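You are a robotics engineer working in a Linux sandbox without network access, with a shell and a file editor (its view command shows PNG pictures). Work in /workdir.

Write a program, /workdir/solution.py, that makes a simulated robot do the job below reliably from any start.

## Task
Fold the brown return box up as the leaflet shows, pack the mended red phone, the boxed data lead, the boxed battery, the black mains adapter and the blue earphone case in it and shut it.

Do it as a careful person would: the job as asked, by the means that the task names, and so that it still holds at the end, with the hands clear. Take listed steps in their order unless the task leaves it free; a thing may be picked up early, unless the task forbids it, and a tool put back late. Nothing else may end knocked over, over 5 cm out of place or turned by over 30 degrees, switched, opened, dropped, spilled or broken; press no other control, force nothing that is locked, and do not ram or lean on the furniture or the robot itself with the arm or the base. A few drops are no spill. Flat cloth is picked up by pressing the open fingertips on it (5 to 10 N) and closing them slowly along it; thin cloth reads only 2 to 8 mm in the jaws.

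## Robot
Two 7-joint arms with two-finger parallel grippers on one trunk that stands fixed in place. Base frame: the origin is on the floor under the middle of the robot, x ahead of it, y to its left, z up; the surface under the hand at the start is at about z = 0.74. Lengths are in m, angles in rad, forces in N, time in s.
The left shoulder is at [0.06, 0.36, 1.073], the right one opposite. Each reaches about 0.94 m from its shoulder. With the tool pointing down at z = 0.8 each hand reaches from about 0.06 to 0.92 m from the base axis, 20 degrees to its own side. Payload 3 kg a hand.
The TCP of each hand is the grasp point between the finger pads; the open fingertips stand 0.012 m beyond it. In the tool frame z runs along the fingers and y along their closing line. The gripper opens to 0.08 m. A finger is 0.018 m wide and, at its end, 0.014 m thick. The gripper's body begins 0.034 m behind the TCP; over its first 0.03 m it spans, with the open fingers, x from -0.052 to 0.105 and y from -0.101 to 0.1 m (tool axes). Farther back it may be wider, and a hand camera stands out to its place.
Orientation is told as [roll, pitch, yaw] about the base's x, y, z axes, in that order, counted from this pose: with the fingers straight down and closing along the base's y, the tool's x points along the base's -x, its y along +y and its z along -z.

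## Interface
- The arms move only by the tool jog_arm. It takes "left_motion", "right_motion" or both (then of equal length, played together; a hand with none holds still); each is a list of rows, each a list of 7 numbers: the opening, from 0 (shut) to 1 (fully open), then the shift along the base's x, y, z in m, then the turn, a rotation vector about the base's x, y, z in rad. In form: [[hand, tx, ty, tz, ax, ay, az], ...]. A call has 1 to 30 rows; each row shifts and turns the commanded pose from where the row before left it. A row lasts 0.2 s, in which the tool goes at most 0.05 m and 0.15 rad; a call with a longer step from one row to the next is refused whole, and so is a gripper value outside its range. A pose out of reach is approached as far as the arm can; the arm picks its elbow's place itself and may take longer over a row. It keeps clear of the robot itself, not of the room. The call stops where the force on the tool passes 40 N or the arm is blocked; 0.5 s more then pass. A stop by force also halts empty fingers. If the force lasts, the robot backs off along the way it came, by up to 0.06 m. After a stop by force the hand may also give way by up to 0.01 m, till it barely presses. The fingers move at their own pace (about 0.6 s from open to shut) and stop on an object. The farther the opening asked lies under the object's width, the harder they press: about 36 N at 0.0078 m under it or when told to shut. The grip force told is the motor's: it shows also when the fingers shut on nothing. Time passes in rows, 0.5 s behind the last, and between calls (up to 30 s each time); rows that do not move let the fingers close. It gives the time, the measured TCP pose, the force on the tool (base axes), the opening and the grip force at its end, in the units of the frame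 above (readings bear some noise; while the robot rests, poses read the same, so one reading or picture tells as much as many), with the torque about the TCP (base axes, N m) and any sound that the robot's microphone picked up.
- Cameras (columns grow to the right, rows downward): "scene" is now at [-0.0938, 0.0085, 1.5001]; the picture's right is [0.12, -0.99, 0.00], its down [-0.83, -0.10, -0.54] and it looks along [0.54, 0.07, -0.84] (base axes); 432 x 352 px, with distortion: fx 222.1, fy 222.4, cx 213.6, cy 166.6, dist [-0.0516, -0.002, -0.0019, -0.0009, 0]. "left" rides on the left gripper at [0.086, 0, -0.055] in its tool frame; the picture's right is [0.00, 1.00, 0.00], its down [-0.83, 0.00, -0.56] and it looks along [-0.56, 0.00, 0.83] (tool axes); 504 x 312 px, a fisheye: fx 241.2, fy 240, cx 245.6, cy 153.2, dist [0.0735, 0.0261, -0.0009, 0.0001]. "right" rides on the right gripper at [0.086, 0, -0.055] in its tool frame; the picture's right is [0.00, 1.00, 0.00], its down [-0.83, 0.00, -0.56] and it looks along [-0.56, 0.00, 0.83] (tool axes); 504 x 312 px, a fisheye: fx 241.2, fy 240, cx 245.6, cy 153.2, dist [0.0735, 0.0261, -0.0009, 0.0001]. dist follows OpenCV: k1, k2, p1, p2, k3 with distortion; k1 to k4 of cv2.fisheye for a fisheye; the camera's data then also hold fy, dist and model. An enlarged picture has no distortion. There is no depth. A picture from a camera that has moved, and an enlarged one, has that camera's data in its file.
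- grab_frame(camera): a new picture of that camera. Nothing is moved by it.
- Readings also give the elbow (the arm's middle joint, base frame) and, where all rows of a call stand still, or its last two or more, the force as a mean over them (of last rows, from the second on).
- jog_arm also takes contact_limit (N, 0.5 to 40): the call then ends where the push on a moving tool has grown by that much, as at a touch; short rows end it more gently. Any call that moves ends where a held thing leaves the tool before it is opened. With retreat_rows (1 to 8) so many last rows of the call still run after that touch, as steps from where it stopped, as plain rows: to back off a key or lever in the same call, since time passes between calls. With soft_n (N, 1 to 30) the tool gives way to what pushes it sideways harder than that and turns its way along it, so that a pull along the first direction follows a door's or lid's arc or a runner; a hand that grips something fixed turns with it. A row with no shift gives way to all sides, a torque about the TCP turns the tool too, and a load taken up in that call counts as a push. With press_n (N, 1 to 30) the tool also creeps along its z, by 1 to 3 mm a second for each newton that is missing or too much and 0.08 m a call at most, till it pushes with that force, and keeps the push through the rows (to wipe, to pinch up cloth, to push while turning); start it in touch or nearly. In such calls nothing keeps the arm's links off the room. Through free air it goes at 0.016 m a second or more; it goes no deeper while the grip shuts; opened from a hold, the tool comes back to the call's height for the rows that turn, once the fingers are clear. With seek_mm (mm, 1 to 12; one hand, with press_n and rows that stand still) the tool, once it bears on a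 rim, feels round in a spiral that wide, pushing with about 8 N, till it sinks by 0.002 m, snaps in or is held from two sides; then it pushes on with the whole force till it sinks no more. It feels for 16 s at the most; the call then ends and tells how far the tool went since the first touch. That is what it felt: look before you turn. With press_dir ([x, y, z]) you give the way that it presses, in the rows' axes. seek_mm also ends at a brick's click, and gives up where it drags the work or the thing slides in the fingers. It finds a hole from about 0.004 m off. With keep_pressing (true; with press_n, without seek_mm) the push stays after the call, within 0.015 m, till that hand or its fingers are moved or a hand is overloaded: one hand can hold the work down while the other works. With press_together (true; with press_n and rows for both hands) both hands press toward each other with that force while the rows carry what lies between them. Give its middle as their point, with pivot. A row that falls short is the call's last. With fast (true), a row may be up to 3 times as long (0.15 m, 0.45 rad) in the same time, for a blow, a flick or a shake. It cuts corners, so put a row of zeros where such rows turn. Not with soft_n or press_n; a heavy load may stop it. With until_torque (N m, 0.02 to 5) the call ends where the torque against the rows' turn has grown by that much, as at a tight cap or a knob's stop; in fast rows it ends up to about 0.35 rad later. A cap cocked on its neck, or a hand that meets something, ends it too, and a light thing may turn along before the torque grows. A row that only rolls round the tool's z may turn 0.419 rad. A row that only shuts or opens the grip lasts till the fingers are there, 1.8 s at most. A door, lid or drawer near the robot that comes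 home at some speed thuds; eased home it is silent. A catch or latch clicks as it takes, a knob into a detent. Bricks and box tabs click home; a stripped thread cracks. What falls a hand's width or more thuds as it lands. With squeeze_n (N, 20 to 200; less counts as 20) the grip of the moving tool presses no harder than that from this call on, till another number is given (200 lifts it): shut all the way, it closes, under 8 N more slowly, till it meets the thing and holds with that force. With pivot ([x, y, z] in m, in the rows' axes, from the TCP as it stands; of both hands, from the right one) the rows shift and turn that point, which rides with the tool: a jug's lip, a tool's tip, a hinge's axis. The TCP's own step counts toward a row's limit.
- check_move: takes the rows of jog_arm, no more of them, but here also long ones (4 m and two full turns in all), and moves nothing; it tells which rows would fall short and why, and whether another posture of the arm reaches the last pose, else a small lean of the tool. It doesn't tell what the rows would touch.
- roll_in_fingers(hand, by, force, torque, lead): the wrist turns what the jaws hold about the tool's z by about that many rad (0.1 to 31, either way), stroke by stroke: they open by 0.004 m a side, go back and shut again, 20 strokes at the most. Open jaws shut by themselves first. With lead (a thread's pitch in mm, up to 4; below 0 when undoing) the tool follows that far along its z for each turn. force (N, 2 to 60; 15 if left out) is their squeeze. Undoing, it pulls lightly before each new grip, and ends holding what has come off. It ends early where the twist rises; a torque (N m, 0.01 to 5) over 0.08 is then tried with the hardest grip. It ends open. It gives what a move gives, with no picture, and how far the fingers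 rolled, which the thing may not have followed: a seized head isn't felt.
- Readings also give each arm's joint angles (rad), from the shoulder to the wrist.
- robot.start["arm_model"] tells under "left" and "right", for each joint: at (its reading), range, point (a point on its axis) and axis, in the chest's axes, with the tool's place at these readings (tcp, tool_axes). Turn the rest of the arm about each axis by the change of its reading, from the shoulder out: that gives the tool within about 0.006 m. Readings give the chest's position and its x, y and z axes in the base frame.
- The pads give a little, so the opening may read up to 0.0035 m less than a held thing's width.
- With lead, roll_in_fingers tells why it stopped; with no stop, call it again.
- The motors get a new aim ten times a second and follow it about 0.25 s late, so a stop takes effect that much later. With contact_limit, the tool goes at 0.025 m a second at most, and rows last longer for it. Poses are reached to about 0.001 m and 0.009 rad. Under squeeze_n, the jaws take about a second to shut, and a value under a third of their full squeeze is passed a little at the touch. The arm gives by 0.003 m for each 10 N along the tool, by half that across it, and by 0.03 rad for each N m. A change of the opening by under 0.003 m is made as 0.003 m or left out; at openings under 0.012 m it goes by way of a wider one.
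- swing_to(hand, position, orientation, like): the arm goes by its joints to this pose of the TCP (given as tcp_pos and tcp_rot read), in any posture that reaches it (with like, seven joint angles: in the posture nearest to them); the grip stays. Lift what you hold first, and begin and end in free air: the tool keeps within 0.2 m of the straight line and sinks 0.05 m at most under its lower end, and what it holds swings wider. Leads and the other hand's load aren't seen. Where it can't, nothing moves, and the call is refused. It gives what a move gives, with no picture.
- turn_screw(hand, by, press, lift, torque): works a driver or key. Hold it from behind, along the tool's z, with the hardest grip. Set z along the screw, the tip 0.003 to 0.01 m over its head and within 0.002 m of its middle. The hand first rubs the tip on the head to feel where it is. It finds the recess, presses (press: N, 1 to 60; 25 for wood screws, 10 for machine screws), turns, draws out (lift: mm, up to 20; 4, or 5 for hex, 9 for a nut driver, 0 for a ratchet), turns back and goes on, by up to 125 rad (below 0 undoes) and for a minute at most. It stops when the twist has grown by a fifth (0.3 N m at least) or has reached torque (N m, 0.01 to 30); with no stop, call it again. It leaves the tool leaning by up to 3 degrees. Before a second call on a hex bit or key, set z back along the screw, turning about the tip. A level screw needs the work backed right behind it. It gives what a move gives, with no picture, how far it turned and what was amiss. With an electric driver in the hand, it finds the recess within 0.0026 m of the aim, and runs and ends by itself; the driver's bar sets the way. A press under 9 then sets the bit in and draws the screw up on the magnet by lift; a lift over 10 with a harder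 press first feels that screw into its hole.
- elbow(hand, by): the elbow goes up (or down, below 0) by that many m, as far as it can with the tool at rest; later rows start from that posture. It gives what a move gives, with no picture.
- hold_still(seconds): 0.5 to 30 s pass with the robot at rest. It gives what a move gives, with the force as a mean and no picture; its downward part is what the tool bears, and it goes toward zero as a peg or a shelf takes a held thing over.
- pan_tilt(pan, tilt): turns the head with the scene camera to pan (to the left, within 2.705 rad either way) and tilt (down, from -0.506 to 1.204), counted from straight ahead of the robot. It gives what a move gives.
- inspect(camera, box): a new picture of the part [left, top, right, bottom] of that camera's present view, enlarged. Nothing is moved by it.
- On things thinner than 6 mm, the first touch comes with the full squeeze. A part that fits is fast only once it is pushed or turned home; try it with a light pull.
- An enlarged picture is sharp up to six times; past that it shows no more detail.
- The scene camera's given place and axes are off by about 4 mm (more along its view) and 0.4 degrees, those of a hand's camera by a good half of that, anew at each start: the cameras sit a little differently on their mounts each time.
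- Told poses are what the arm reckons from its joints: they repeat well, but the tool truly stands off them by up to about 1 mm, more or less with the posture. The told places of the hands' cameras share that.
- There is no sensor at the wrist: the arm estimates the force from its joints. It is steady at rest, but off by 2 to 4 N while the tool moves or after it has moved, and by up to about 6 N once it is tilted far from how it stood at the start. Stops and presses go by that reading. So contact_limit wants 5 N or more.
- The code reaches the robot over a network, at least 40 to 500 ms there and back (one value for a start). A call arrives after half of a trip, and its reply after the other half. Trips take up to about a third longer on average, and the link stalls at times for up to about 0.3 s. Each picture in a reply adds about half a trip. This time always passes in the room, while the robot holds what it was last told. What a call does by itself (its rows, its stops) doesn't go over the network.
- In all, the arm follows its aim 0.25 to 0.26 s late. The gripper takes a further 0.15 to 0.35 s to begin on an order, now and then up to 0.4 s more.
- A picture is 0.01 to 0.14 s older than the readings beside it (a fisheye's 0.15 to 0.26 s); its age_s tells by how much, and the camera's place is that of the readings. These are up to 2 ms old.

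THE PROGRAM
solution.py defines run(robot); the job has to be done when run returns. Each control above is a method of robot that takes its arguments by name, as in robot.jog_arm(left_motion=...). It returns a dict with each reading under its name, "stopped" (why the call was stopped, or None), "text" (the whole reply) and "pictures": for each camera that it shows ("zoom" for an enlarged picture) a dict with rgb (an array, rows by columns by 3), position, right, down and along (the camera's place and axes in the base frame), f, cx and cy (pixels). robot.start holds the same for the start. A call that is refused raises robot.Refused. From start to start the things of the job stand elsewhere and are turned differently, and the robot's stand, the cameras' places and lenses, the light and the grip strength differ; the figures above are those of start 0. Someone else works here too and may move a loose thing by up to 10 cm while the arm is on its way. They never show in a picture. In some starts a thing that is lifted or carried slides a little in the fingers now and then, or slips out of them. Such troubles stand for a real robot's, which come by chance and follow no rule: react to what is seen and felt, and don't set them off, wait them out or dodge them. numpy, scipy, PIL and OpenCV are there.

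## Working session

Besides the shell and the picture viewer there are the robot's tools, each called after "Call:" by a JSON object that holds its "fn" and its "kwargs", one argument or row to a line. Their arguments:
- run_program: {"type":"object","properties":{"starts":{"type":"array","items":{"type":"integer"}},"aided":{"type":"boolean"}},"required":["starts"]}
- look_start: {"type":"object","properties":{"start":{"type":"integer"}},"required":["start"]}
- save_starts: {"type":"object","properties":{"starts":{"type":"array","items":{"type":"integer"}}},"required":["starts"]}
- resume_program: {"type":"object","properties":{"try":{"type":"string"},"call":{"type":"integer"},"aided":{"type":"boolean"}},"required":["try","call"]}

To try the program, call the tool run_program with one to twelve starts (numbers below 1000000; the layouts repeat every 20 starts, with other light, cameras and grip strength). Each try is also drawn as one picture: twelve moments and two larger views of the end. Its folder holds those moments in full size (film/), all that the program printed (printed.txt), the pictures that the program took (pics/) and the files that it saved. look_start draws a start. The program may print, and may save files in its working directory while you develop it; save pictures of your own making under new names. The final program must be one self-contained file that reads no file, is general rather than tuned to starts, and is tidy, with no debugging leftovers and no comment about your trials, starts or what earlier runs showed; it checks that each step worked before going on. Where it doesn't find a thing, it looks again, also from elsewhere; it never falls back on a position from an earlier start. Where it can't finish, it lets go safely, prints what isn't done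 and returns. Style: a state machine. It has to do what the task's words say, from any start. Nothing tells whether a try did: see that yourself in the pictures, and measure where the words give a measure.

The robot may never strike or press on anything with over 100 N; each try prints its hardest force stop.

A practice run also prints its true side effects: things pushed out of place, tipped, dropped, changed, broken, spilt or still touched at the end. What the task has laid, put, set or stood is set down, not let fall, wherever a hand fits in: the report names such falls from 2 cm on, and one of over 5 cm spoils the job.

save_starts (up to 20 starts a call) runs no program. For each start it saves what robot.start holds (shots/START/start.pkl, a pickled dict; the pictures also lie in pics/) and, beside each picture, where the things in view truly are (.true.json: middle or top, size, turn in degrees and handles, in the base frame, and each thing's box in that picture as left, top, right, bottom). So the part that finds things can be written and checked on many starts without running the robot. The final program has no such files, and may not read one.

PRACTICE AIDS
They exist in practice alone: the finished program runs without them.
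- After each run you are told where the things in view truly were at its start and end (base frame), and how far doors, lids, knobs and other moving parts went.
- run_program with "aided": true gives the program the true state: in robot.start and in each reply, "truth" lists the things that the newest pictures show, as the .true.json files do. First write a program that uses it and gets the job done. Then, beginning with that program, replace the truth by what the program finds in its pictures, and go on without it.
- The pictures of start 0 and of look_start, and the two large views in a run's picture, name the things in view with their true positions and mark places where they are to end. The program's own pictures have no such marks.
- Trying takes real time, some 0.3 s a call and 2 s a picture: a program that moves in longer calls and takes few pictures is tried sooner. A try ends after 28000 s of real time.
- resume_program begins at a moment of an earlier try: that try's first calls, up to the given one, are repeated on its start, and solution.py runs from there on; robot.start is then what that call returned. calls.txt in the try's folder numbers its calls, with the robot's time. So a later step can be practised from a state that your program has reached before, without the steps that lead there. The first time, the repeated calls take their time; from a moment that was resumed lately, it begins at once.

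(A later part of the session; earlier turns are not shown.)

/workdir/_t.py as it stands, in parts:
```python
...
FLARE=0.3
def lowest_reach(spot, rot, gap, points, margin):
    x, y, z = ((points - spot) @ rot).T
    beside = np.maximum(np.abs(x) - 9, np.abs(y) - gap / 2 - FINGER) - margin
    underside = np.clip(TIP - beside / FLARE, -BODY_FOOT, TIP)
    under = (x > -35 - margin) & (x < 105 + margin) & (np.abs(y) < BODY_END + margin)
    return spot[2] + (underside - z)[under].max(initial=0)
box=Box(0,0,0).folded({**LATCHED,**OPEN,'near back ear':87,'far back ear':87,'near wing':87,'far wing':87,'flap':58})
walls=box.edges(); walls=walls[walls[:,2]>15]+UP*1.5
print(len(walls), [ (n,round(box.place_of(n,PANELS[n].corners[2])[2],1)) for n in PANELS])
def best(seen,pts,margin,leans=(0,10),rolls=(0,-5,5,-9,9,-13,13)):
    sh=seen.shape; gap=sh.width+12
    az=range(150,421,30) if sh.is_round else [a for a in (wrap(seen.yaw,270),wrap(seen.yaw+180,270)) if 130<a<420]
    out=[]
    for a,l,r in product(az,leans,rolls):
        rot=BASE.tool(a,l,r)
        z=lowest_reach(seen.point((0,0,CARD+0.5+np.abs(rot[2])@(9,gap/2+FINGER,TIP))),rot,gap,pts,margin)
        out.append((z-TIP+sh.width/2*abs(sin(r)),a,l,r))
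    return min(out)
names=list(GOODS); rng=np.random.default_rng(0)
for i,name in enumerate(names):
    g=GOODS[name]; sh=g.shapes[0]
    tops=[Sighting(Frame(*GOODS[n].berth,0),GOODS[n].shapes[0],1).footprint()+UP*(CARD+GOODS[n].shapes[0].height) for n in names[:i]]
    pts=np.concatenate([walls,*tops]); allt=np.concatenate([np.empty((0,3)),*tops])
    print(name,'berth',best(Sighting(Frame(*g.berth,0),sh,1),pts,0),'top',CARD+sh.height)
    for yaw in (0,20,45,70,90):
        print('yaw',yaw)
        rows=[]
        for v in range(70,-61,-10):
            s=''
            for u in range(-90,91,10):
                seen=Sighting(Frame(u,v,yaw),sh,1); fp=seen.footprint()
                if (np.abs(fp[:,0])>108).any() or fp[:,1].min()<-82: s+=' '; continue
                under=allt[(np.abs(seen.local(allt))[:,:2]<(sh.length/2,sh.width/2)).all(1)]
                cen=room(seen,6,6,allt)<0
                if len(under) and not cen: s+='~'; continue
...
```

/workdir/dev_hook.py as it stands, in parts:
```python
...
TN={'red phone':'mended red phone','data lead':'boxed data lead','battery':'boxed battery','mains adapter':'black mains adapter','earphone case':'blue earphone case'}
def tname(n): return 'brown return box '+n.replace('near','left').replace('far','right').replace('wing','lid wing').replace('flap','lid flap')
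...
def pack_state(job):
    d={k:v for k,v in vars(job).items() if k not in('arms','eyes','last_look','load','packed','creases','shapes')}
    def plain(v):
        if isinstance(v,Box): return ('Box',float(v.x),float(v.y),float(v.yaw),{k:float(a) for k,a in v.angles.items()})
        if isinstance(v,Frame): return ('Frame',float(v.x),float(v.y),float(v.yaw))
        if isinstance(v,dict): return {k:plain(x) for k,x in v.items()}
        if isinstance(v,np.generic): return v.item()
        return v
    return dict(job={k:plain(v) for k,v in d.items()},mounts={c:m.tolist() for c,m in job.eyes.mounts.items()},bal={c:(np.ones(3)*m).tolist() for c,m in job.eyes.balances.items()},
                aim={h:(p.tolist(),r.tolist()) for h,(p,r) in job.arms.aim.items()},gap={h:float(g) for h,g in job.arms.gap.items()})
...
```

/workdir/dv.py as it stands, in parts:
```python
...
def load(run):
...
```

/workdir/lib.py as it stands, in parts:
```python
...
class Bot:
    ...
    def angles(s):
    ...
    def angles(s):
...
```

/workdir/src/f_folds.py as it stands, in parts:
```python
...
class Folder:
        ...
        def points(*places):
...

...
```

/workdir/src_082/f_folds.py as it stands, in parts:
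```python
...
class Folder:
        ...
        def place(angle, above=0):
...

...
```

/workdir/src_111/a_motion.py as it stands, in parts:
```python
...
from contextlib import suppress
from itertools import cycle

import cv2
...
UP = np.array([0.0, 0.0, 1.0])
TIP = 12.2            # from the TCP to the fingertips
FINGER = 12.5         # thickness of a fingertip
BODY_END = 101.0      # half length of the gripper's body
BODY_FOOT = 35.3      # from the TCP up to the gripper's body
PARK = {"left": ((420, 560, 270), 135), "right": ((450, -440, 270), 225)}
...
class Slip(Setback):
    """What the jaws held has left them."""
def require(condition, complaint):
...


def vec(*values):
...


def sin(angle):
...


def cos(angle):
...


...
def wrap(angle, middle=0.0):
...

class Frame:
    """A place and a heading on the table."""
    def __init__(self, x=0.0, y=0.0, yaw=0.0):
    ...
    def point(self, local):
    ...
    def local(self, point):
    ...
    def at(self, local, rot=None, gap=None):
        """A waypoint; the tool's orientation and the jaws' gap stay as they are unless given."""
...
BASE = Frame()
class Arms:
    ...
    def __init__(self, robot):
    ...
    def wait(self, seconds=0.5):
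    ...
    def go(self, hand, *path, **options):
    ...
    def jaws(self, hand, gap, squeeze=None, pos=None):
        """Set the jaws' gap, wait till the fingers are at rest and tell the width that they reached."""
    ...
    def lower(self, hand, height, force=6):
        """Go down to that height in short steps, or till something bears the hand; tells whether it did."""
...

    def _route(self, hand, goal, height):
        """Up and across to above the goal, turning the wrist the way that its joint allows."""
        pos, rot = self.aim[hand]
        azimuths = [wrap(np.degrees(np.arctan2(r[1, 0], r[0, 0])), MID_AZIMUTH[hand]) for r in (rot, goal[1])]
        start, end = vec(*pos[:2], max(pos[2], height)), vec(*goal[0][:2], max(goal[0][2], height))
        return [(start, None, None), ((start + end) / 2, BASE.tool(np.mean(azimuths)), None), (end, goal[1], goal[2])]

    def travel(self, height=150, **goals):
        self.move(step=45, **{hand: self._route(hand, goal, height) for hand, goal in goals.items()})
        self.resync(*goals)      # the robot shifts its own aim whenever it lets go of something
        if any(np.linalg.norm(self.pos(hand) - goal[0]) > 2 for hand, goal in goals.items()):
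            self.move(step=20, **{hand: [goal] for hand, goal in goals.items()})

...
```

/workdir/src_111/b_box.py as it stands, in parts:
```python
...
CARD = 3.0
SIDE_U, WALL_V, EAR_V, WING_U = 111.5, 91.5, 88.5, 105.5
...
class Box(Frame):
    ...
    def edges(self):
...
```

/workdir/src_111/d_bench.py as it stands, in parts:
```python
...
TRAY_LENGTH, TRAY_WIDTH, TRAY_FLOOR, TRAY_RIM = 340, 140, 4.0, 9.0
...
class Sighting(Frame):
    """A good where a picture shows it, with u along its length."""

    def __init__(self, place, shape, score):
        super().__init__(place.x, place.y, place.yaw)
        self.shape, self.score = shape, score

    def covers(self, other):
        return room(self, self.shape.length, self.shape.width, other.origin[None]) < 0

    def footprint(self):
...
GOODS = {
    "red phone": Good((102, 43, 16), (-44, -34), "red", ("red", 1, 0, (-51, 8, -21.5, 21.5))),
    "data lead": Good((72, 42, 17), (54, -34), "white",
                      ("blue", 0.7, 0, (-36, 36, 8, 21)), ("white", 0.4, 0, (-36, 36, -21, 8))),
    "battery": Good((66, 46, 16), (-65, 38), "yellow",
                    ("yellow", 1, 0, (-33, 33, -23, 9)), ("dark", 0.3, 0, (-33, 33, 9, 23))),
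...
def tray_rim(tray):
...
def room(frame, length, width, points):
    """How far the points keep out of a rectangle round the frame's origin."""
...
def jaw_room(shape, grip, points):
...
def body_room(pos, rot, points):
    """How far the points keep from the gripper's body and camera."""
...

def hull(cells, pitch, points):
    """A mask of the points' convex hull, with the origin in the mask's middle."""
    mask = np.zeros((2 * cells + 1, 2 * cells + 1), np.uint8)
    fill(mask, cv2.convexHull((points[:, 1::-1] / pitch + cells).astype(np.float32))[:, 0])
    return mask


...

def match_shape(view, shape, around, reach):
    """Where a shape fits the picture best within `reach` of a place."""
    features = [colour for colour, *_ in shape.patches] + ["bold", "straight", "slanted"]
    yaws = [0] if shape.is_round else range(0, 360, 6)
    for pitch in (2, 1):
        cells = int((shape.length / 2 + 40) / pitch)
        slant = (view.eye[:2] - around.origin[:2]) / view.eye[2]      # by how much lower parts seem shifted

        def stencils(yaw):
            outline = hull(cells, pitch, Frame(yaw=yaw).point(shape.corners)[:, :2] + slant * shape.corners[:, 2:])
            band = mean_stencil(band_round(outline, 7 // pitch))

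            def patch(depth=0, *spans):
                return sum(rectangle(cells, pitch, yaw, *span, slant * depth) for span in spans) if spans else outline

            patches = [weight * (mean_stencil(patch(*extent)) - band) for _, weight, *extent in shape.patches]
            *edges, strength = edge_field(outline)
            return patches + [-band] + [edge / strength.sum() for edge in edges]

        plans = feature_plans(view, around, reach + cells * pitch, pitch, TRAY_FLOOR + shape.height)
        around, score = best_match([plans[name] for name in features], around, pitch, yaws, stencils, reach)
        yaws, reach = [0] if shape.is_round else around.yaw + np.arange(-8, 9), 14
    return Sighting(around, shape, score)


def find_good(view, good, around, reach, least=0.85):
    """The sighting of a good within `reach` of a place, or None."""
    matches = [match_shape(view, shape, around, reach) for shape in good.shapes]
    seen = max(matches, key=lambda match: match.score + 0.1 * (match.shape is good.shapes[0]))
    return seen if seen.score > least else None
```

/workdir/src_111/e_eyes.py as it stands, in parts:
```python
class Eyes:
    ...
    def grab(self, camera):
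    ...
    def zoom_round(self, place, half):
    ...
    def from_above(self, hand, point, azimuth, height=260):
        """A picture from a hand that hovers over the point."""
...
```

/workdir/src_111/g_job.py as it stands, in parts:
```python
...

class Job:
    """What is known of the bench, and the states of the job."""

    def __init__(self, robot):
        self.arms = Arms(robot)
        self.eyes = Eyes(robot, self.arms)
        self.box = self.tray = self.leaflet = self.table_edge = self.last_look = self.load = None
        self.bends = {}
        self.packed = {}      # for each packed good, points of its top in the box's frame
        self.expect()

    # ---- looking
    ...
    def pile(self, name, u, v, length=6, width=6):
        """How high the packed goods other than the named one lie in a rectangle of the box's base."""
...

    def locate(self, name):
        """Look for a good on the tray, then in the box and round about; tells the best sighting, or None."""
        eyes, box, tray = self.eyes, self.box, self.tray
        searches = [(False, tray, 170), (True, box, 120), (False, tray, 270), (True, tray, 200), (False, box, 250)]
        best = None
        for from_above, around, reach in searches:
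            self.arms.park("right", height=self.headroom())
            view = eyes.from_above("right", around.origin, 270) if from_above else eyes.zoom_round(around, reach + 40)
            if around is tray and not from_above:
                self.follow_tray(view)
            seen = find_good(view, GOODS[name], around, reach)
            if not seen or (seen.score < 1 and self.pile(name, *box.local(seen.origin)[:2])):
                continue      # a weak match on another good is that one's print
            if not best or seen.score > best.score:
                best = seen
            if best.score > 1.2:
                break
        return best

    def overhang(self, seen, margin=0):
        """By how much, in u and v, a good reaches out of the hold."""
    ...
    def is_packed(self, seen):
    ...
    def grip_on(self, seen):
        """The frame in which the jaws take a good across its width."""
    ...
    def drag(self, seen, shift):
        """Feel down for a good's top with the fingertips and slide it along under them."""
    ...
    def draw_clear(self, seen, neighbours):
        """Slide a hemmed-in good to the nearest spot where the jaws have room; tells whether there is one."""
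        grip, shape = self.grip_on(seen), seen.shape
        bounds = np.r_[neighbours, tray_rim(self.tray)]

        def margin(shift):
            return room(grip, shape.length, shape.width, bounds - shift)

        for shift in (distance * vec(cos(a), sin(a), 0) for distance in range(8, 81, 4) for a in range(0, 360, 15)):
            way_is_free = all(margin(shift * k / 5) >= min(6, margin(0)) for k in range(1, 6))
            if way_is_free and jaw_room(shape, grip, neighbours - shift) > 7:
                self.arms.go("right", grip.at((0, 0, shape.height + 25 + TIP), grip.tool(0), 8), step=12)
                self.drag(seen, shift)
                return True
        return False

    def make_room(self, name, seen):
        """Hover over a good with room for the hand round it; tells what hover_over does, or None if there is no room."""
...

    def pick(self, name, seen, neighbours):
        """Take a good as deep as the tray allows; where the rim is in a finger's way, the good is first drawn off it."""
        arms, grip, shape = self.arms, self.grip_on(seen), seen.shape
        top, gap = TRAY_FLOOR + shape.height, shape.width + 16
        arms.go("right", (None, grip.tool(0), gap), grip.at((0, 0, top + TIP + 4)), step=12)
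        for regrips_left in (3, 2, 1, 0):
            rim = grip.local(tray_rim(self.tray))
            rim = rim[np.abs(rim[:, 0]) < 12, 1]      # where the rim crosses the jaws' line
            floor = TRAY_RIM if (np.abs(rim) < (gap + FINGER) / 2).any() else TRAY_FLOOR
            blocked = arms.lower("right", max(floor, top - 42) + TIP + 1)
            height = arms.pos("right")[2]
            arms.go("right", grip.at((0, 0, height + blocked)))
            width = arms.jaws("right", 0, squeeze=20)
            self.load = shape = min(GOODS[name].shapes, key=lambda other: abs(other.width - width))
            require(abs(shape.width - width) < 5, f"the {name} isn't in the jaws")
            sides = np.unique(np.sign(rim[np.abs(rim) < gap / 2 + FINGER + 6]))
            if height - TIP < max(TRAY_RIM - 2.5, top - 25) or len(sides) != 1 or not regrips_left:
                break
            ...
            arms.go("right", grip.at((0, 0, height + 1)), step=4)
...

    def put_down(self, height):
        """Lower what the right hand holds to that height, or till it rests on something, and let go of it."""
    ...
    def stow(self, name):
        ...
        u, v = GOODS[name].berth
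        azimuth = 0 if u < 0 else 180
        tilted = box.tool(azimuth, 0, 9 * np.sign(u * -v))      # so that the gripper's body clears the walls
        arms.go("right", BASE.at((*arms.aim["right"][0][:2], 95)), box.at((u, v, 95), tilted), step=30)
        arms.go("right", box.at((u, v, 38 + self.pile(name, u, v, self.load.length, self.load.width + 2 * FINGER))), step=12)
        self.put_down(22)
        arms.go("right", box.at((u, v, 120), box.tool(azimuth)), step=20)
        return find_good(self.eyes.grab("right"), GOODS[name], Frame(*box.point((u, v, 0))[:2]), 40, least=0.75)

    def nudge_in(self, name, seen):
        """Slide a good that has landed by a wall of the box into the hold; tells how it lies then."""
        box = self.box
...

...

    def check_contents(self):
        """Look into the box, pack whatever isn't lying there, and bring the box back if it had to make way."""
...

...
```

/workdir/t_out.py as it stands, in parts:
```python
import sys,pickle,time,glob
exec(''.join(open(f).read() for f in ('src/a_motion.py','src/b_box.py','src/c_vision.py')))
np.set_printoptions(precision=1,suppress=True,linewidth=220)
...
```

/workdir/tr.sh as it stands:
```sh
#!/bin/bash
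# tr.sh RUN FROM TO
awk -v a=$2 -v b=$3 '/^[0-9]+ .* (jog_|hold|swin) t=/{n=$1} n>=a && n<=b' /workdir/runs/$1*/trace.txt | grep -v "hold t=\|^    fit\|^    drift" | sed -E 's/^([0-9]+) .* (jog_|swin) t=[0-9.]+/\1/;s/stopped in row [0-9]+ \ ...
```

```bash
cd /workdir; python3 - <<'E'
import re
def sub(f,a,b,n=1):
    s=open(f).read(); assert s.count(a)>=1,(f,a); assert n!=1 or s.count(a)==1,(f,a,s.count(a)); open(f,'w').write(s.replace(a,b))
A,D,G='src/a_motion.py','src/d_bench.py','src/g_job.py'
sub(A,"from itertools import cycle\n","from itertools import cycle, product\n")
sub(A,"FINGER = 12.5         # thickness of a fingertip\n","FINGER = 12.5         # thickness of a fingertip\nFLARE = 0.3           # by how much a finger thickens for each mm above its tip\n")
sub(A,"def _route(self","def route(self"); sub(A,"self._route(","self.route(")

sub(D,'''    def __init__(self, place, shape, score):
        super().__init__(place.x, place.y, place.yaw)
        self.shape, self.score = shape, score
''','''    def __init__(self, place, shape, score):
        super().__init__(place.x, place.y, place.yaw)
        self.shape, self.score = shape, score

    def shifted(self, shift):
        return Sighting(Frame(*(self.origin + shift)[:2], self.yaw), self.shape, self.score)
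''')
sub(D,'''def hull(cells''','''def lowest_reach(spot, rot, gap, points, margin):
    """The lowest height of the TCP, over a spot, at which the open hand keeps off the base and the points."""
    spot = spot + UP * (CARD + 0.5 + np.abs(rot[2]) @ (9, gap / 2 + FINGER, TIP))
    x, y, z = ((points - spot) @ rot).T
    beside = np.maximum(np.abs(x) - 9, np.abs(y) - gap / 2 - FINGER) - margin
    underside = np.clip(TIP - beside / FLARE, -BODY_FOOT, TIP)
    under = np.maximum.reduce([-35 - x, x - 105, np.abs(y) - BODY_END]) < margin
    return spot[2] + (underside - z)[under].max(initial=0)


def deepest_grip(seen, points, margin):
    """The height down to which both fingers get beside a good in the box, and the waypoint for that."""
    width = seen.shape.width
    azimuths = range(150, 391, 30) if seen.shape.is_round else wrap(seen.yaw + vec(0, 180), 270)
    grips = []
    for azimuth, lean, roll in product(azimuths, (0, 10), (0, -5, 5, -9, 9, -13, 13)):
        if abs(azimuth - 270) < 140:
            rot = BASE.tool(azimuth, lean, roll)
            height = lowest_reach(seen.origin, rot, width + 12, points, margin)
            grips.append((height - TIP + width / 2 * abs(sin(roll)), seen.at((0, 0, height), rot, width + 12)))
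    return min(grips, key=lambda grip: grip[0])


def free_shifts(seen, bounds):
    """Slides of a good, the shortest first, that keep it clear of the bounds or take it no nearer to them."""
    def margin(shift):
        return room(seen, seen.shape.length, seen.shape.width, bounds - shift)

    for shift in (distance * vec(cos(a), sin(a), 0) for distance in range(8, 81, 4) for a in range(0, 360, 15)):
        if all(margin(shift * k / 5) >= min(6, margin(0)) for k in range(1, 6)):
            yield shift


def hull(cells''')
sub(D,"def match_shape(view, shape, around, reach):","def match_shape(view, shape, around, reach, floor):")
sub(D,"pitch, TRAY_FLOOR + shape.height)","pitch, floor + shape.height)")
sub(D,"def find_good(view, good, around, reach, least=0.85):","def find_good(view, good, around, reach, least=0.85, floor=TRAY_FLOOR):")
sub(D,"match_shape(view, shape, around, reach) for","match_shape(view, shape, around, reach, floor) for")

sub(G,'''        self.packed = {}      # for each packed good, points of its top in the box's frame
''','''        self.packed = {}      # for each packed good, points of its top in the box's frame
        self.stowed = set()   # the goods that the hand has set down in their berths
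''')
sub(G,'''        grip, shape = self.grip_on(seen), seen.shape
        bounds = np.r_[neighbours, tray_rim(self.tray)]

        def margin(shift):
            return room(grip, shape.length, shape.width, bounds - shift)

        for shift in (distance * vec(cos(a), sin(a), 0) for distance in range(8, 81, 4) for a in range(0, 360, 15)):
            way_is_free = all(margin(shift * k / 5) >= min(6, margin(0)) for k in range(1, 6))
            if way_is_free and jaw_room(shape, grip, neighbours - shift) > 7:
''','''        grip, shape = self.grip_on(seen), seen.shape
        for shift in free_shifts(Sighting(grip, shape, seen.score), np.r_[neighbours, tray_rim(self.tray)]):
            if jaw_room(shape, grip, neighbours - shift) > 7:
''')
sub(G,'''    def pick(self, name, seen, neighbours):''','''    def grasp(self, name):
        """Shut the jaws on a good; tells whether their width is one of its widths."""
        width = self.arms.jaws("right", 0, squeeze=20)
        self.load = min(GOODS[name].shapes, key=lambda shape: abs(shape.width - width))
        self.stowed.discard(name)
        return abs(self.load.width - width) < 5

    def pick(self, name, seen, neighbours):''')
sub(G,'''            width = arms.jaws("right", 0, squeeze=20)
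            self.load = shape = min(GOODS[name].shapes, key=lambda other: abs(other.width - width))
            require(abs(shape.width - width) < 5, f"the {name} isn't in the jaws")
''','''            require(self.grasp(name), f"the {name} isn't in the jaws")
            shape = self.load
''')
sub(G,'''        azimuth = 0 if u < 0 else 180
        tilted''','''        azimuth = inward(u)
        tilted''')
sub(G,'''        arms.go("right", BASE.at((*arms.aim["right"][0][:2], 95)), box.at((u, v, 95), tilted), step=30)
''','''        arms.go("right", *arms.route("right", box.at((u, v, 95), tilted), 95), step=30)
''')
sub(G,'''        self.put_down(22)
''','''        self.put_down(22)
        self.stowed.add(name)
''')
s=open(G).read()
a=s.index('    def nudge_in('); b=s.index('    def check_contents(')
s=s[:a]+'''    def sight_in_box(self, name, seen):
        """How a good lies in the box, as the hand's camera shows it from above."""
        view = self.eyes.from_above("right", seen.origin, inward(self.box.local(seen.origin)[0]))
        for reach in (90, 20):
            seen = seen and find_good(view, GOODS[name], seen, reach, 0.75, self.floor_under(name, seen))
        require(seen, f"the {name} isn't under the hand")
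        return seen

    def nudge(self, name, seen, shift):
        """Slide a good that lies in the box; tells how it lies then."""
        box = self.box
        u, v, _ = box.local(seen.origin)
        spot = box.point((np.clip(u, -88, 88), max(v, -53), seen.shape.height + TIP))
        tools = [box.tool(inward(u), lean, roll) for lean in (0, -8, 8) for roll in (0, -8, 8)]
        tool = max(tools, key=lambda rot: min(4, body_room(spot, rot, box.edges())))
        self.arms.travel(130, right=BASE.at((*spot[:2], 85), tool, 0))
        self.drag(seen, shift)
        return self.sight_in_box(name, seen.shifted(shift))

    def grip_in_box(self, name, seen, margin):
        """A waypoint at which the jaws can take a good that lies in the box, or None."""
        tops = [self.box.point(top) + CARD * UP for top in self.packed.values()]
        height, grip = deepest_grip(seen, np.concatenate([self.box.edges() + CARD / 2 * UP, *tops]), margin)
        return grip if height < self.floor_under(name, seen) + seen.shape.height - 4 else None

    def way_to_grip(self, name, seen):
        """The shortest slide that brings a good in the box to where the jaws can take it, or None."""
        others = self.box.point(np.concatenate([np.empty((0, 3)), *self.packed.values()]))
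        places = [(shift, seen.shifted(shift)) for shift in free_shifts(seen, others)]
        return next((shift for margin in (4, 1) for shift, place in places
                     if self.is_packed(place) and self.grip_in_box(name, place, margin)), None)

    def retrieve(self, name, seen):
        """Take up a good that has fallen into the box and stow it; tells how it lies then."""
        arms, seen = self.arms, self.sight_in_box(name, seen)
        for _ in range(4):
            grip = self.grip_in_box(name, seen, 1)
            if grip:
                pos, rot, gap = grip
                arms.travel(130, right=BASE.at(pos + 50 * UP, rot, gap))
                arms.go("right", BASE.at(pos + seen.shape.height * UP), step=8)
                blocked = arms.lower("right", pos[2])
                arms.go("right", BASE.at((*pos[:2], arms.pos("right")[2] + blocked)))
                if self.grasp(name):
                    arms.go("right", BASE.at(arms.aim["right"][0] + 15 * UP), step=5)
                    return self.stow(name)
                self.load = None
                arms.jaws("right", gap)
            shift = self.way_to_grip(name, seen)
            if shift is None:
                break
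            seen = self.nudge(name, seen, shift)
        print(f"The {name} fell into the box, and the hand has no room to take it up again.")
        return seen

    def pack(self, name):
        """Put a good into the box; one that is hemmed in waits till the check, when its neighbours have gone."""
        seen = self.locate(name)
        require(seen or name in self.packed, f"the {name} isn't to be found")
        if not seen:
            return      # it was packed, and another good lies on it
        self.packed.pop(name, None)
        if room(self.box, 2 * SIDE_U, 2 * WALL_V, seen.origin[None]) > 0:
            within_reach = self.make_room(name, seen)
            if not within_reach:
                return
            self.pick(name, *within_reach)
            seen = self.stow(name)
        elif name not in self.stowed:
            seen = self.retrieve(name, seen)
        if seen and not self.is_packed(seen):
            seen = self.nudge(name, seen, self.box.axes @ vec(*-self.overhang(seen, 6), 0))
        require(self.is_packed(seen), f"the {name} isn't in its place in the box")
        self.packed[name] = self.box.local(seen.footprint()) + seen.shape.height * UP

'''+s[b:]
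open(G,'w').write(s)
sub(G,'''    def locate(self, name):''','''    def floor_under(self, name, seen):
        """The height of the base, or of the packed good on which the named one lies."""
        return CARD + self.pile(name, *self.box.local(seen.origin)[:2])

    def locate(self, name):''')
sub(G,'''class Job:
''','''def inward(u):
    """The azimuth that keeps the hand's camera over the inside of the box."""
    return 0 if u < 0 else 180


class Job:
''')
E
cat > x7.py <<'E'
# staged release above a chosen place of the box: SPOTS = name -> (u, v, turn)
_stow=Job.stow; DONE=set()
def stow(job,name):
    if name in DONE or name not in SPOTS: return _stow(job,name)
    DONE.add(name); arms,box=job.arms,job.box; u,v,turn=SPOTS[name]; bu,bv=GOODS[name].berth
    az=inward(bu)+(-turn if bu<0 else turn)
    arms.go('right',*arms.route('right',box.at((u,v,95),box.tool(az,0,6*np.sign(bu*-bv))),95),step=30)
    arms.jaws('right',job.load.width+14); arms.wait(1)
    job.eyes.grab('right'); job.eyes.zoom_round(box,200); t=SPY.T[TN[name]]; print('  let go',name,'at',u,v,turn,'->',box.local(np.array(t['centre'])*1000-UP*740),t['yaw'],t['tilt'],'@',SPY.n)
    raise Slip('staged')
Job.stow=stow
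def _w(cls,n):
    f=getattr(cls,n)
    def g(job,name,seen,*a):
        r=f(job,name,seen,*a); t=SPY.T[TN[name]]
        if n=='sight_in_box': print('   sight@',SPY.n,job.box.local(r.origin)[:2],round(float(r.yaw)),GOODS[name].shapes.index(r.shape),round(float(r.score),2),'true',job.box.local(np.array(t['centre'])*1000-UP*740),t['yaw'],t['tilt'])
        else: print('   way',None if r is None else r@job.box.axes)
        return r
    setattr(cls,n,g)
_w(Job,'sight_in_box'); _w(Job,'way_to_grip')
_grasp=Job.grasp
def grasp(job,name):
    r=_grasp(job,name)
    if name in DONE: print('   grasp@',SPY.n,r,job.box.local(job.arms.pos('right')),round(job.arms.width('right'),1),job.arms.reading['right_tcp_rot'])
    return r
Job.grasp=grasp
E
cat > spot.sh <<'E'
#!/bin/bash
# spot.sh RUN "list of 5 (u,v,turn) or 0" [build options]
r=$1; l=$2; shift; shift
{ cat x7.py; echo "SPOTS={n:f for n,f in zip(GOODS,[$l]) if f}"; } > x7b.py
./build.py dev tries=6 resume=$r:12 extra=x7b.py quiet "$@"
E
chmod +x spot.sh; sed -i "s/not in('arms','eyes','last_look','load','packed',/not in('arms','eyes','last_look','load','packed','stowed',/" dev_hook.py
./spot.sh 094 "(-44,-48,15),(45,-45,15),(-50,-20,20),(30,-50,25),(60,-10,15)"
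```

```text
try 094_start0 call 452
```

Call:
{"fn": "resume_program", "kwargs": {
  "try": "094_start0",
  "call": 452,
  "aided": true
}}

```text
start 0: the program ran to its end; ended at 1700 s after 623 calls; force stops 1, the hardest at 75 N; side effects: home adapter was dropped, not set down; home phone was dropped, not set down; home lead was dropped, not set down; mended red phone was let fall 6 cm into its place; boxed data lead was let fall 6 cm into its place; black mains adapter was let fall 6 cm into its place; picture: runs/112_start0/film.png
truly, at the start (base frame, m): brown return box middle [0.434, 0.16, 0.741], turned 3.0 degrees; mended red phone middle [0.329, -0.192, 0.752], turned -90.0 degrees; brown return box inside top [0.434, 0.162, 0.743], turned 3.0 degrees; boxed data lead middle [0.404, -0.174, 0.752], turned -90.0 degrees; boxed battery middle [0.478, -0.212, 0.752], turned -90.0 degrees; black mains adapter middle [0.549, -0.168, 0.754], turned -90.0 degrees; blue earphone case middle [0.599, -0.23, 0.753], turned -90.0 degrees; box leaflet middle [0.789, 0.08, 0.873], turned -89.0 degrees; grey goods tray middle [0.461, -0.192, 0.744], turned -90.0 degrees; white charging lead middle [0.567, -0.31, 0.742]; brown return box right side middle [0.576, 0.167, 0.741], turned to 0.0 degrees (shut 90.0, open 0.0); black charging lead middle [0.567, -0.434, 0.742]; brown return box right front ear middle [0.581, 0.049, 0.741], turned to -0.0 degrees (shut 90.0, open 0.0); small flat plug middle [0.666, -0.284, 0.744], turned -90.0 degrees; wide plug middle [0.667, -0.336, 0.744], turned -90.0 degrees; brown return box right back ear middle [0.57, 0.284, 0.741], turned to 0.0 degrees (shut 90.0, open 0.0)
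truly, at the end (base frame, m): brown return box middle [0.519, -0.013, 0.741], turned 1.0 degrees; mended red phone middle [0.478, -0.05, 0.751], turned 1.0 degrees; brown return box inside top [0.519, -0.011, 0.743], turned 1.0 degrees; boxed data lead middle [0.573, -0.05, 0.751], turned -180.0 degrees; boxed battery middle [0.449, 0.026, 0.751], turned -178.0 degrees; black mains adapter middle [0.537, -0.063, 0.77], turned -156.0 degrees; blue earphone case middle [0.594, 0.03, 0.752], turned 117.0 degrees; black charging lead middle [0.567, -0.434, 0.742]; white charging lead middle [0.568, -0.558, 0.742]; white charging lead middle [0.567, -0.31, 0.742]; brown return box lid flap middle [0.515, 0.265, 0.887], turned to 66.5 degrees (shut 90.0, open 0.0); wide plug middle [0.667, -0.46, 0.744], turned -90.0 degrees; round pin plug middle [0.67, -0.408, 0.744], turned -90.0 degrees; small flat plug middle [0.666, -0.532, 0.744], turned -90.0 degrees; wide plug middle [0.667, -0.336, 0.744], turned -90.0 degrees; grey goods tray middle [0.461, -0.192, 0.744], turned -90.0 degrees
truly, parts that move: brown return box right side turns from 90 (shut) to 0 (open) degrees: 0 at the start, 0 to 147 on the way, 88.7 at the end; brown return box right front ear turns from 90 (shut) to 0 (open) degrees: -0 at the start, -27.9 to 170 on the way, 89.9 at the end; brown return box right back ear turns from 90 (shut) to 0 (open) degrees: 0 at the start, -27.9 to 172 on the way, 76.7 at the end; brown return box lid flap turns from 90 (shut) to 0 (open) degrees: -0 at the start, -0 to 124.2 on the way, 66.5 at the end; brown return box lid turns from 90 (shut) to 0 (open) degrees: 0 at the start, -0.1 to 71.4 on the way, 38.6 at the end; brown return box right lid wing turns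 from 90 (shut) to 0 (open) degrees: 0 at the start, 0 to 164.6 on the way, 89.5 at the end; brown return box left lid wing turns from 90 (shut) to 0 (open) degrees: 0 at the start, 0 to 167 on the way, 91.3 at the end; brown return box back wall turns from 90 (shut) to 0 (open) degrees: -0 at the start, -0.7 to 30.1 on the way, 13.4 at the end
sight@ 500 [-45.5 -47.5] 348 0 1.34 true [-43.  -48.1  11. ] -14.0 0
   way [16.3 27.5  0. ]
   sight@ 530 [-27.2 -20. ] 346 0 1.27 true [-26.7 -20.2  11. ] -14.0 0
   way [7.  3.9 0. ]
   sight@ 560 [-22.2 -15.1] 346 0 1.21 true [-20.7 -15.3  11. ] -14.0 0
   grasp@ 573 True [-21.6 -14.6  23. ] 43.2 [0.154, 0.0, 2.897]
  let go data lead at 45 -45 15 -> [ 47. -46.  20.] -162.0 12 @ 612
!! 13 pack the data lead @612: staged
   sight@ 621 [ 49.3 -46.7] 199 0 1.54 true [ 47.  -46.2  20. ] -162.0 12
   way [ 0.8 76.   0. ]
   sight@ 647 [ 51.5 -29.7] 210 0 1.5 true [ 51.2 -28.2  11. ] -151.0 0
   way [ 7.5 27.   0. ]
   sight@ 676 [60.  -2.7] 210 0 1.62 true [58.4 -2.3 11. ] -151.0 0
   grasp@ 689 True [59.9 -3.2 24.8] 41.3 [-0.157, -0.002, 0.516]
  let go battery at -50 -20 20 -> [-44.5   4.8  20. ] 1.0 24 @ 728
!! 14 pack the battery @728: staged
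   sight@ 743 [-50.4   7.9] 0 0 1.09 true [-44.8   4.3  20. ] 1.0 24
   way [16.4 27.5  0. ]
   sight@ 768 [-44.4  10.6] 0 0 1.29 true [-41.7  10.2  11. ] 1.0 0
   way [14.4 24.   0. ]
   sight@ 798 [-30.1  31.6] 0 0 1.57 true [-28.4  32.1  11. ] 1.0 0
   grasp@ 811 True [-30.1  32.   27.5] 45.0 [0.004, 0.176, 0.007]
  let go mains adapter at 30 -50 25 -> [ 17.4 -49.6  30. ] -156.0 0 @ 851
!! 15 pack the mains adapter @851: staged
   sight@ 860 [ 22.9 -48.2] 200 0 1.23 true [ 17.5 -49.7  30. ] -156.0 0
   way None
The mains adapter fell into the box, and the hand has no room to take it up again.
  let go earphone case at 60 -10 15 -> [62.3  8.7 12. ] -154.0 0 @ 892
!! 16 pack the earphone case @892: staged
   sight@ 907 [63.1  8.2] 0 0 1.55 true [62.1  8.8 12. ] -154.0 0
   way [-13.7   8.2   0. ]
   sight@ 937 [50.4 16.3] 0 0 1.52 true [49.3 17.  12. ] -154.0 0
   way [0.1 8.  0. ]
   sight@ 967 [49.5 24.3] 0 0 1.52 true [49.4 25.  12. ] -154.0 0
   grasp@ 981 True [49.5 24.7 24.1] 47.0 [-0.086, 0.002, 1.569]
!! 18 shut the lid @1008: stopped in row 24 (left hand): the force on the tool passed its limit at 75 N (the readings are from after the stop); the commanded pose is now the me
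!! 18 shut the lid @1026: the box isn't to be found
!! 18 shut the lid @1038: the box isn't to be found
!! 18 shut the lid @1050: the box isn't to be found
!! 18 shut the lid @1062: the box isn't to be found
!! 18 shut the lid @1074: the box isn't to be found
   q [-0.644, -0.332, 0.131, 2.594, 0.061, 0.881, -1.344] [-0.042, -0.387, -0.159, 2.641, -0.084, 0.874, -0.922]
   {'lf': 66.5}
end state 18/19 calls 1075 clock 1699.0 real 1000
```

```bash
cd /workdir; cat runs/112_start0/printed.txt | head -5; ./tr.sh 112 995 1030 170; ls runs/112_start0/pics | sort -n | tail -32 | tr '\n' ' '; grep -n "look@" runs/112_start0/trace.txt | cut -c1-150
```

```text
  let go red phone at -44 -48 15 -> [-42.9 -48.3  11. ] -14.0 0 @ 487
!! 12 pack the red phone @487: staged
   sight@ 500 [-45.5 -47.5] 348 0 1.34 true [-43.  -48.1  11. ] -14.0 0
   way [16.3 27.5  0. ]
   sight@ 530 [-27.2 -20. ] 346 0 1.27 true [-26.7 -20.2  11. ] -14.0 0
995 r[-0.2 -20.8 260.5] F[-1.7 0.9 -0.2] w80.0
    good@997 red phone right (array([476. , -46.6]), -1, 0, 1.21) (array([478., -46., 751.]), 1.0, 0)
    good@997 data lead right (array([573. , -46.6]), 180, 0, 1.09) (array([573., -47., 751.]), -180.0, 0)
    good@997 battery right (array([449. ,  30.4]), 182, 0, 1.5) (array([450.,  30., 751.]), -178.0, 0)
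    good@997 mains adapter right (array([546. , -54.6]), 204, 0, 1.33) (array([537., -60., 770.]), -156.0, 0)
    good@997 earphone case right (array([595. ,  34.4]), 0, 0, 1.42) (array([594.,  33., 752.]), 117.0, 0)
18 shut the lid @997
998 l[-91.6 571.7 270.4] F[0.4 1. -0.2] w0.0 r[-75.4 -429. 269.3] F[-2. -0.7 -0.9] w80.0
  look@999 (519,-11,0.7) err 0.0 -1.5 -0.3 q=0.78
1000 l[-35.5 460.9 254.5] F[-0.5 0.5 0.6] w80.0 r[-34.4 -124. 182.9] F[-3.7 -2.1 -1.3] w80.0
1001 l[-34.3 460.9 255.1] F[0.1 -1. 0.9] w80.0 r[-35.6 -126.7 130.2] F[-4. -1.5 -1.] w80.0
1003 r[-35.1 -116.4 49.5] F[-2.9 -1.3 0.4] w80.0
1004 r[-35. -108.9 49.3] F[-3.3 -0.9 -0.5] w80.0
1005 l[-35.7 460.8 115.2] F[0.1 0.2 1.4] w80.0 r[-34.9 -109.2 49.3] F[-3.4 -0.6 -0.7] w80.0
1006 l[-34.4 460.7 113.8] F[-0.6 -0.3 0.2] w80.0
1007 l[-33.9 441.1 15.2] F[-0.9 1.8 0.6] w80.0
1008 l[-28.7 284.4 127.9] F[-1. 1.8 3.7] w80.0 the force on the tool passed its limit at 75 N 
!! 18 shut the lid @1008: the force on the tool passed its limit at 75 N 
1009 l[-29.8 284.6 128.7] F[-2.6 1.7 6.2] w80.0
1010 l[-30.2 284.9 198.9] F[-0.3 1.6 0.3] w80.0
1011 r[-34.9 -109.1 49.4] F[-3.4 -1.6 -1.] w80.0
1012 r[-35.6 -109.4 119.4] F[-2.4 -0.9 -1.6] w80.0
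1013 l[-93.5 572.3 270.] F[0.2 0.3 0.5] w80.0 r[-74.1 -428.3 271.3] F[-2.3 -0.8 -1.] w80.0
1014 l[-92.1 571.5 269.8] F[1.7 -1.2 1.2] w80.0 r[-74.1 -428.2 271.3] F[-3.3 -0.8 0.] w80.0
1015 l[-92.2 571.7 269.9] F[1.7 -1.6 1.3] w80.0
1021 l[-20.8 -0.1 320.1] F[0.7 -0.4 0.6] w80.0
1024 l[-92. 571.9 320.3] F[-0.6 -0.1 0.4] w80.0
1025 l[-91.9 572.1 269.5] F[-0.6 0.7 0.4] w80.0
!! 18 shut the lid @1026: the box isn't to be found
1027 l[-92.1 572.1 269.7] F[-0.8 0.8 0.5] w80.0 r[-75.9 -429.6 269.4] F[-2.6 -0.5 -1.1] w80.0
1106_zoom.json 1106_zoom.png 1108_zoom.json 1108_zoom.png 1109_zoom.json 1109_zoom.png 1110_zoom.json 1110_zoom.png 1111_zoom.json 1111_zoom.png 1112_zoom.json 1112_zoom.png 1115_left.json 1115_left.png 1118_zoom.json 1118_zoom.png 1120_zoom.json 1120_zoom.png 1121_zoom.json 1121_zoom.png 1122_zoom.json 1122_zoom.png 1123_zoom.json 1123_zoom.png 1124_zoom.json 1124_zoom.png 1127_left.json 1127_left.png 1130_zoom.json 1130_zoom.png 1131_zoom.json 1131_zoom.png 5:  look@456 (518,-11,0.6) err 0.4 -1.3 0.6 q=0.78
46:  look@491 (518,-11,0.6) err 0.5 -1.5 0.6 q=0.78
179:  look@616 (519,-11,0.6) err 0.6 -1.3 0.6 q=0.77
302:  look@732 (519,-11,0.8) err -0.1 -1.6 -0.2 q=0.81
431:  look@855 (519,-11,0.7) err -0.2 -1.5 -0.3 q=0.76
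477:  look@898 (519,-11,0.8) err -0.1 -1.6 -0.2 q=0.78
589:  look@999 (519,-11,0.7) err 0.0 -1.5 -0.3 q=0.78
```

View /workdir/runs/112_start0/film.png

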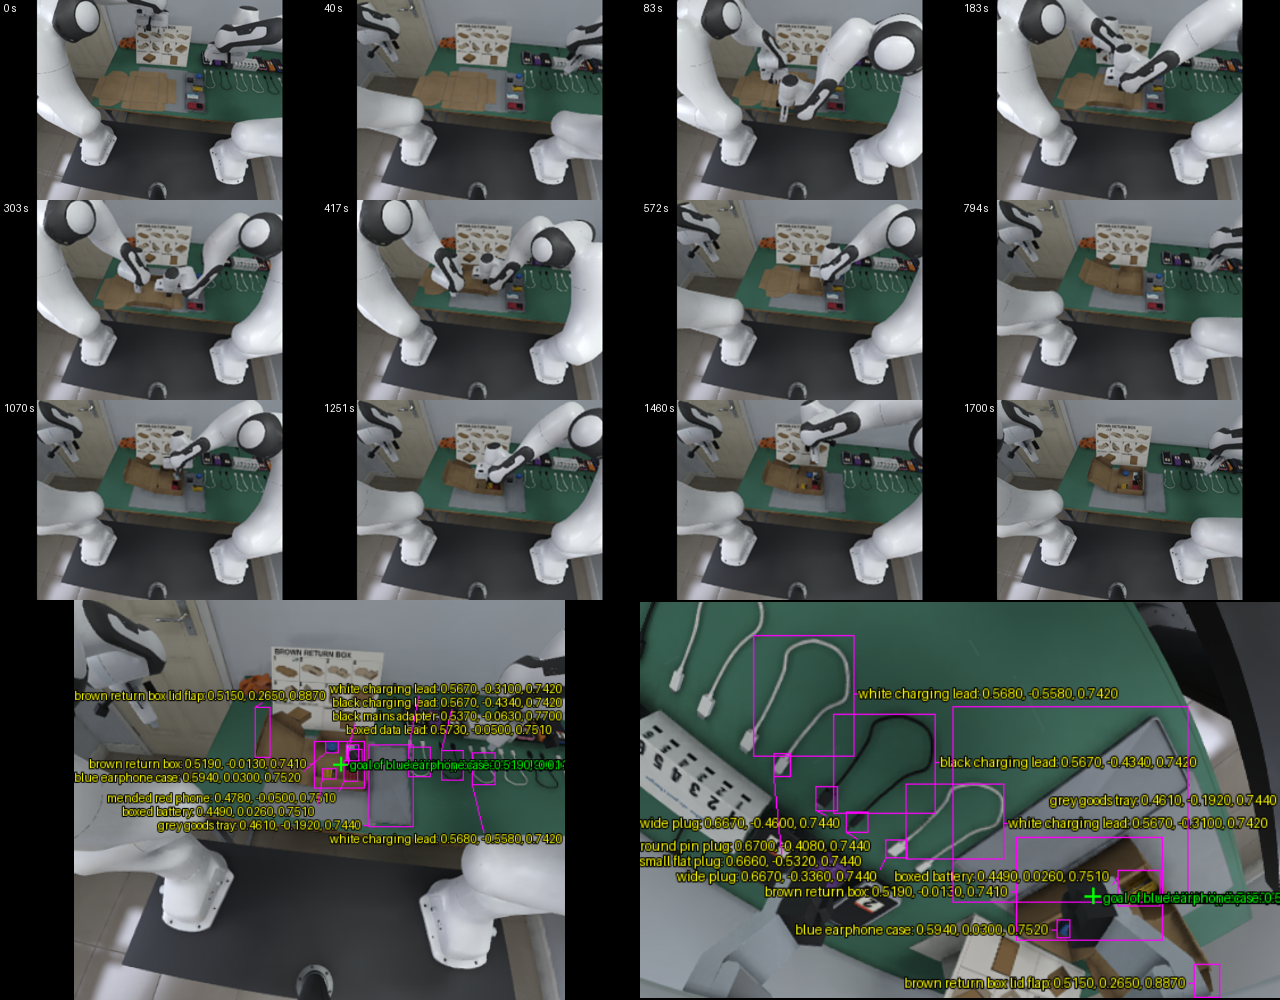

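```bash
cd /workdir; ./py <<'E'
L=load('112')
for n,s in L.items():
    if s.view.camera=='scene' and tname('lid') in s.fresh and n<1030:
        print(n,s.tag[:18],*[f"{k}={s.T[tname(k)]['now']}" for k in ('back wall','lid','flap','far back ear','near back ear','far wing','near wing') if tname(k) in s.T], '| model',*[round(s.box.angles[k]) for k in ('back wall','lid','flap','far back ear')])
ks=[k for k in L if 960<k<1020]; print(ks)
pick=[967,997,999,1016]
ims=[cv2.resize(L[min(L,key=lambda k:abs(k-p))].view.picture['rgb'],(700,480))[...,::-1] for p in pick]
cv2.imwrite('v/m.png',np.vstack([np.hstack(ims[:2]),np.hstack(ims[2:])]))
E
for r in 106 107 108 109 110; do echo $r; tail -3 runs/${r}_*/printed.txt | cut -c1-160; done
```

```text
[967, 994, 997, 999, 1002, 1016, 1017, 1018, 1019]
106
  look@819 (515,-14,0.3) err 0.1 -1.5 0.3 q=0.79
  look@842 (515,-17,0.6) err 0.2 -1.0 0.6 q=0.86
end state 19/19 calls 842 clock 1418.7 real 546
107
   q [-0.522, -0.33, 0.014, 2.592, 0.009, 0.881, -1.302] [0.089, 0.344, 0.08, 2.683, -0.215, 0.115, -1.194]
   {'lf': 65.7, 'fw': 89.6}
end state 14/19 calls 861 clock 1447.7 real 748
108
!! 16 pack the earphone case @885: staged
!! 17 check the contents @928: stopped in row 3 (right hand): the force on the tool passed its limit at 60 N (the readings are from after the stop); the command
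end state 19/19 calls 986 clock 1692.1 real 965
109
   q [-0.609, -0.333, 0.103, 2.594, 0.038, 0.88, -1.316] [0.471, 0.403, 0.098, 2.155, -0.061, 0.592, 0.049]
   {'wt': 79.7, 'fw': 89.6, 'rfe': 89.6, 'iw': 99.5, 'lfe': 89.6, 'rs': 88.8, 'lf': 68.7}
end state 15/19 calls 774 clock 1635.7 real 704
110
!! 15 pack the mains adapter @852: it isn't in the jaws
!! 15 pack the mains adapter @876: it isn't in the jaws
end state 19/19 calls 1031 clock 2236.4 real 642
```

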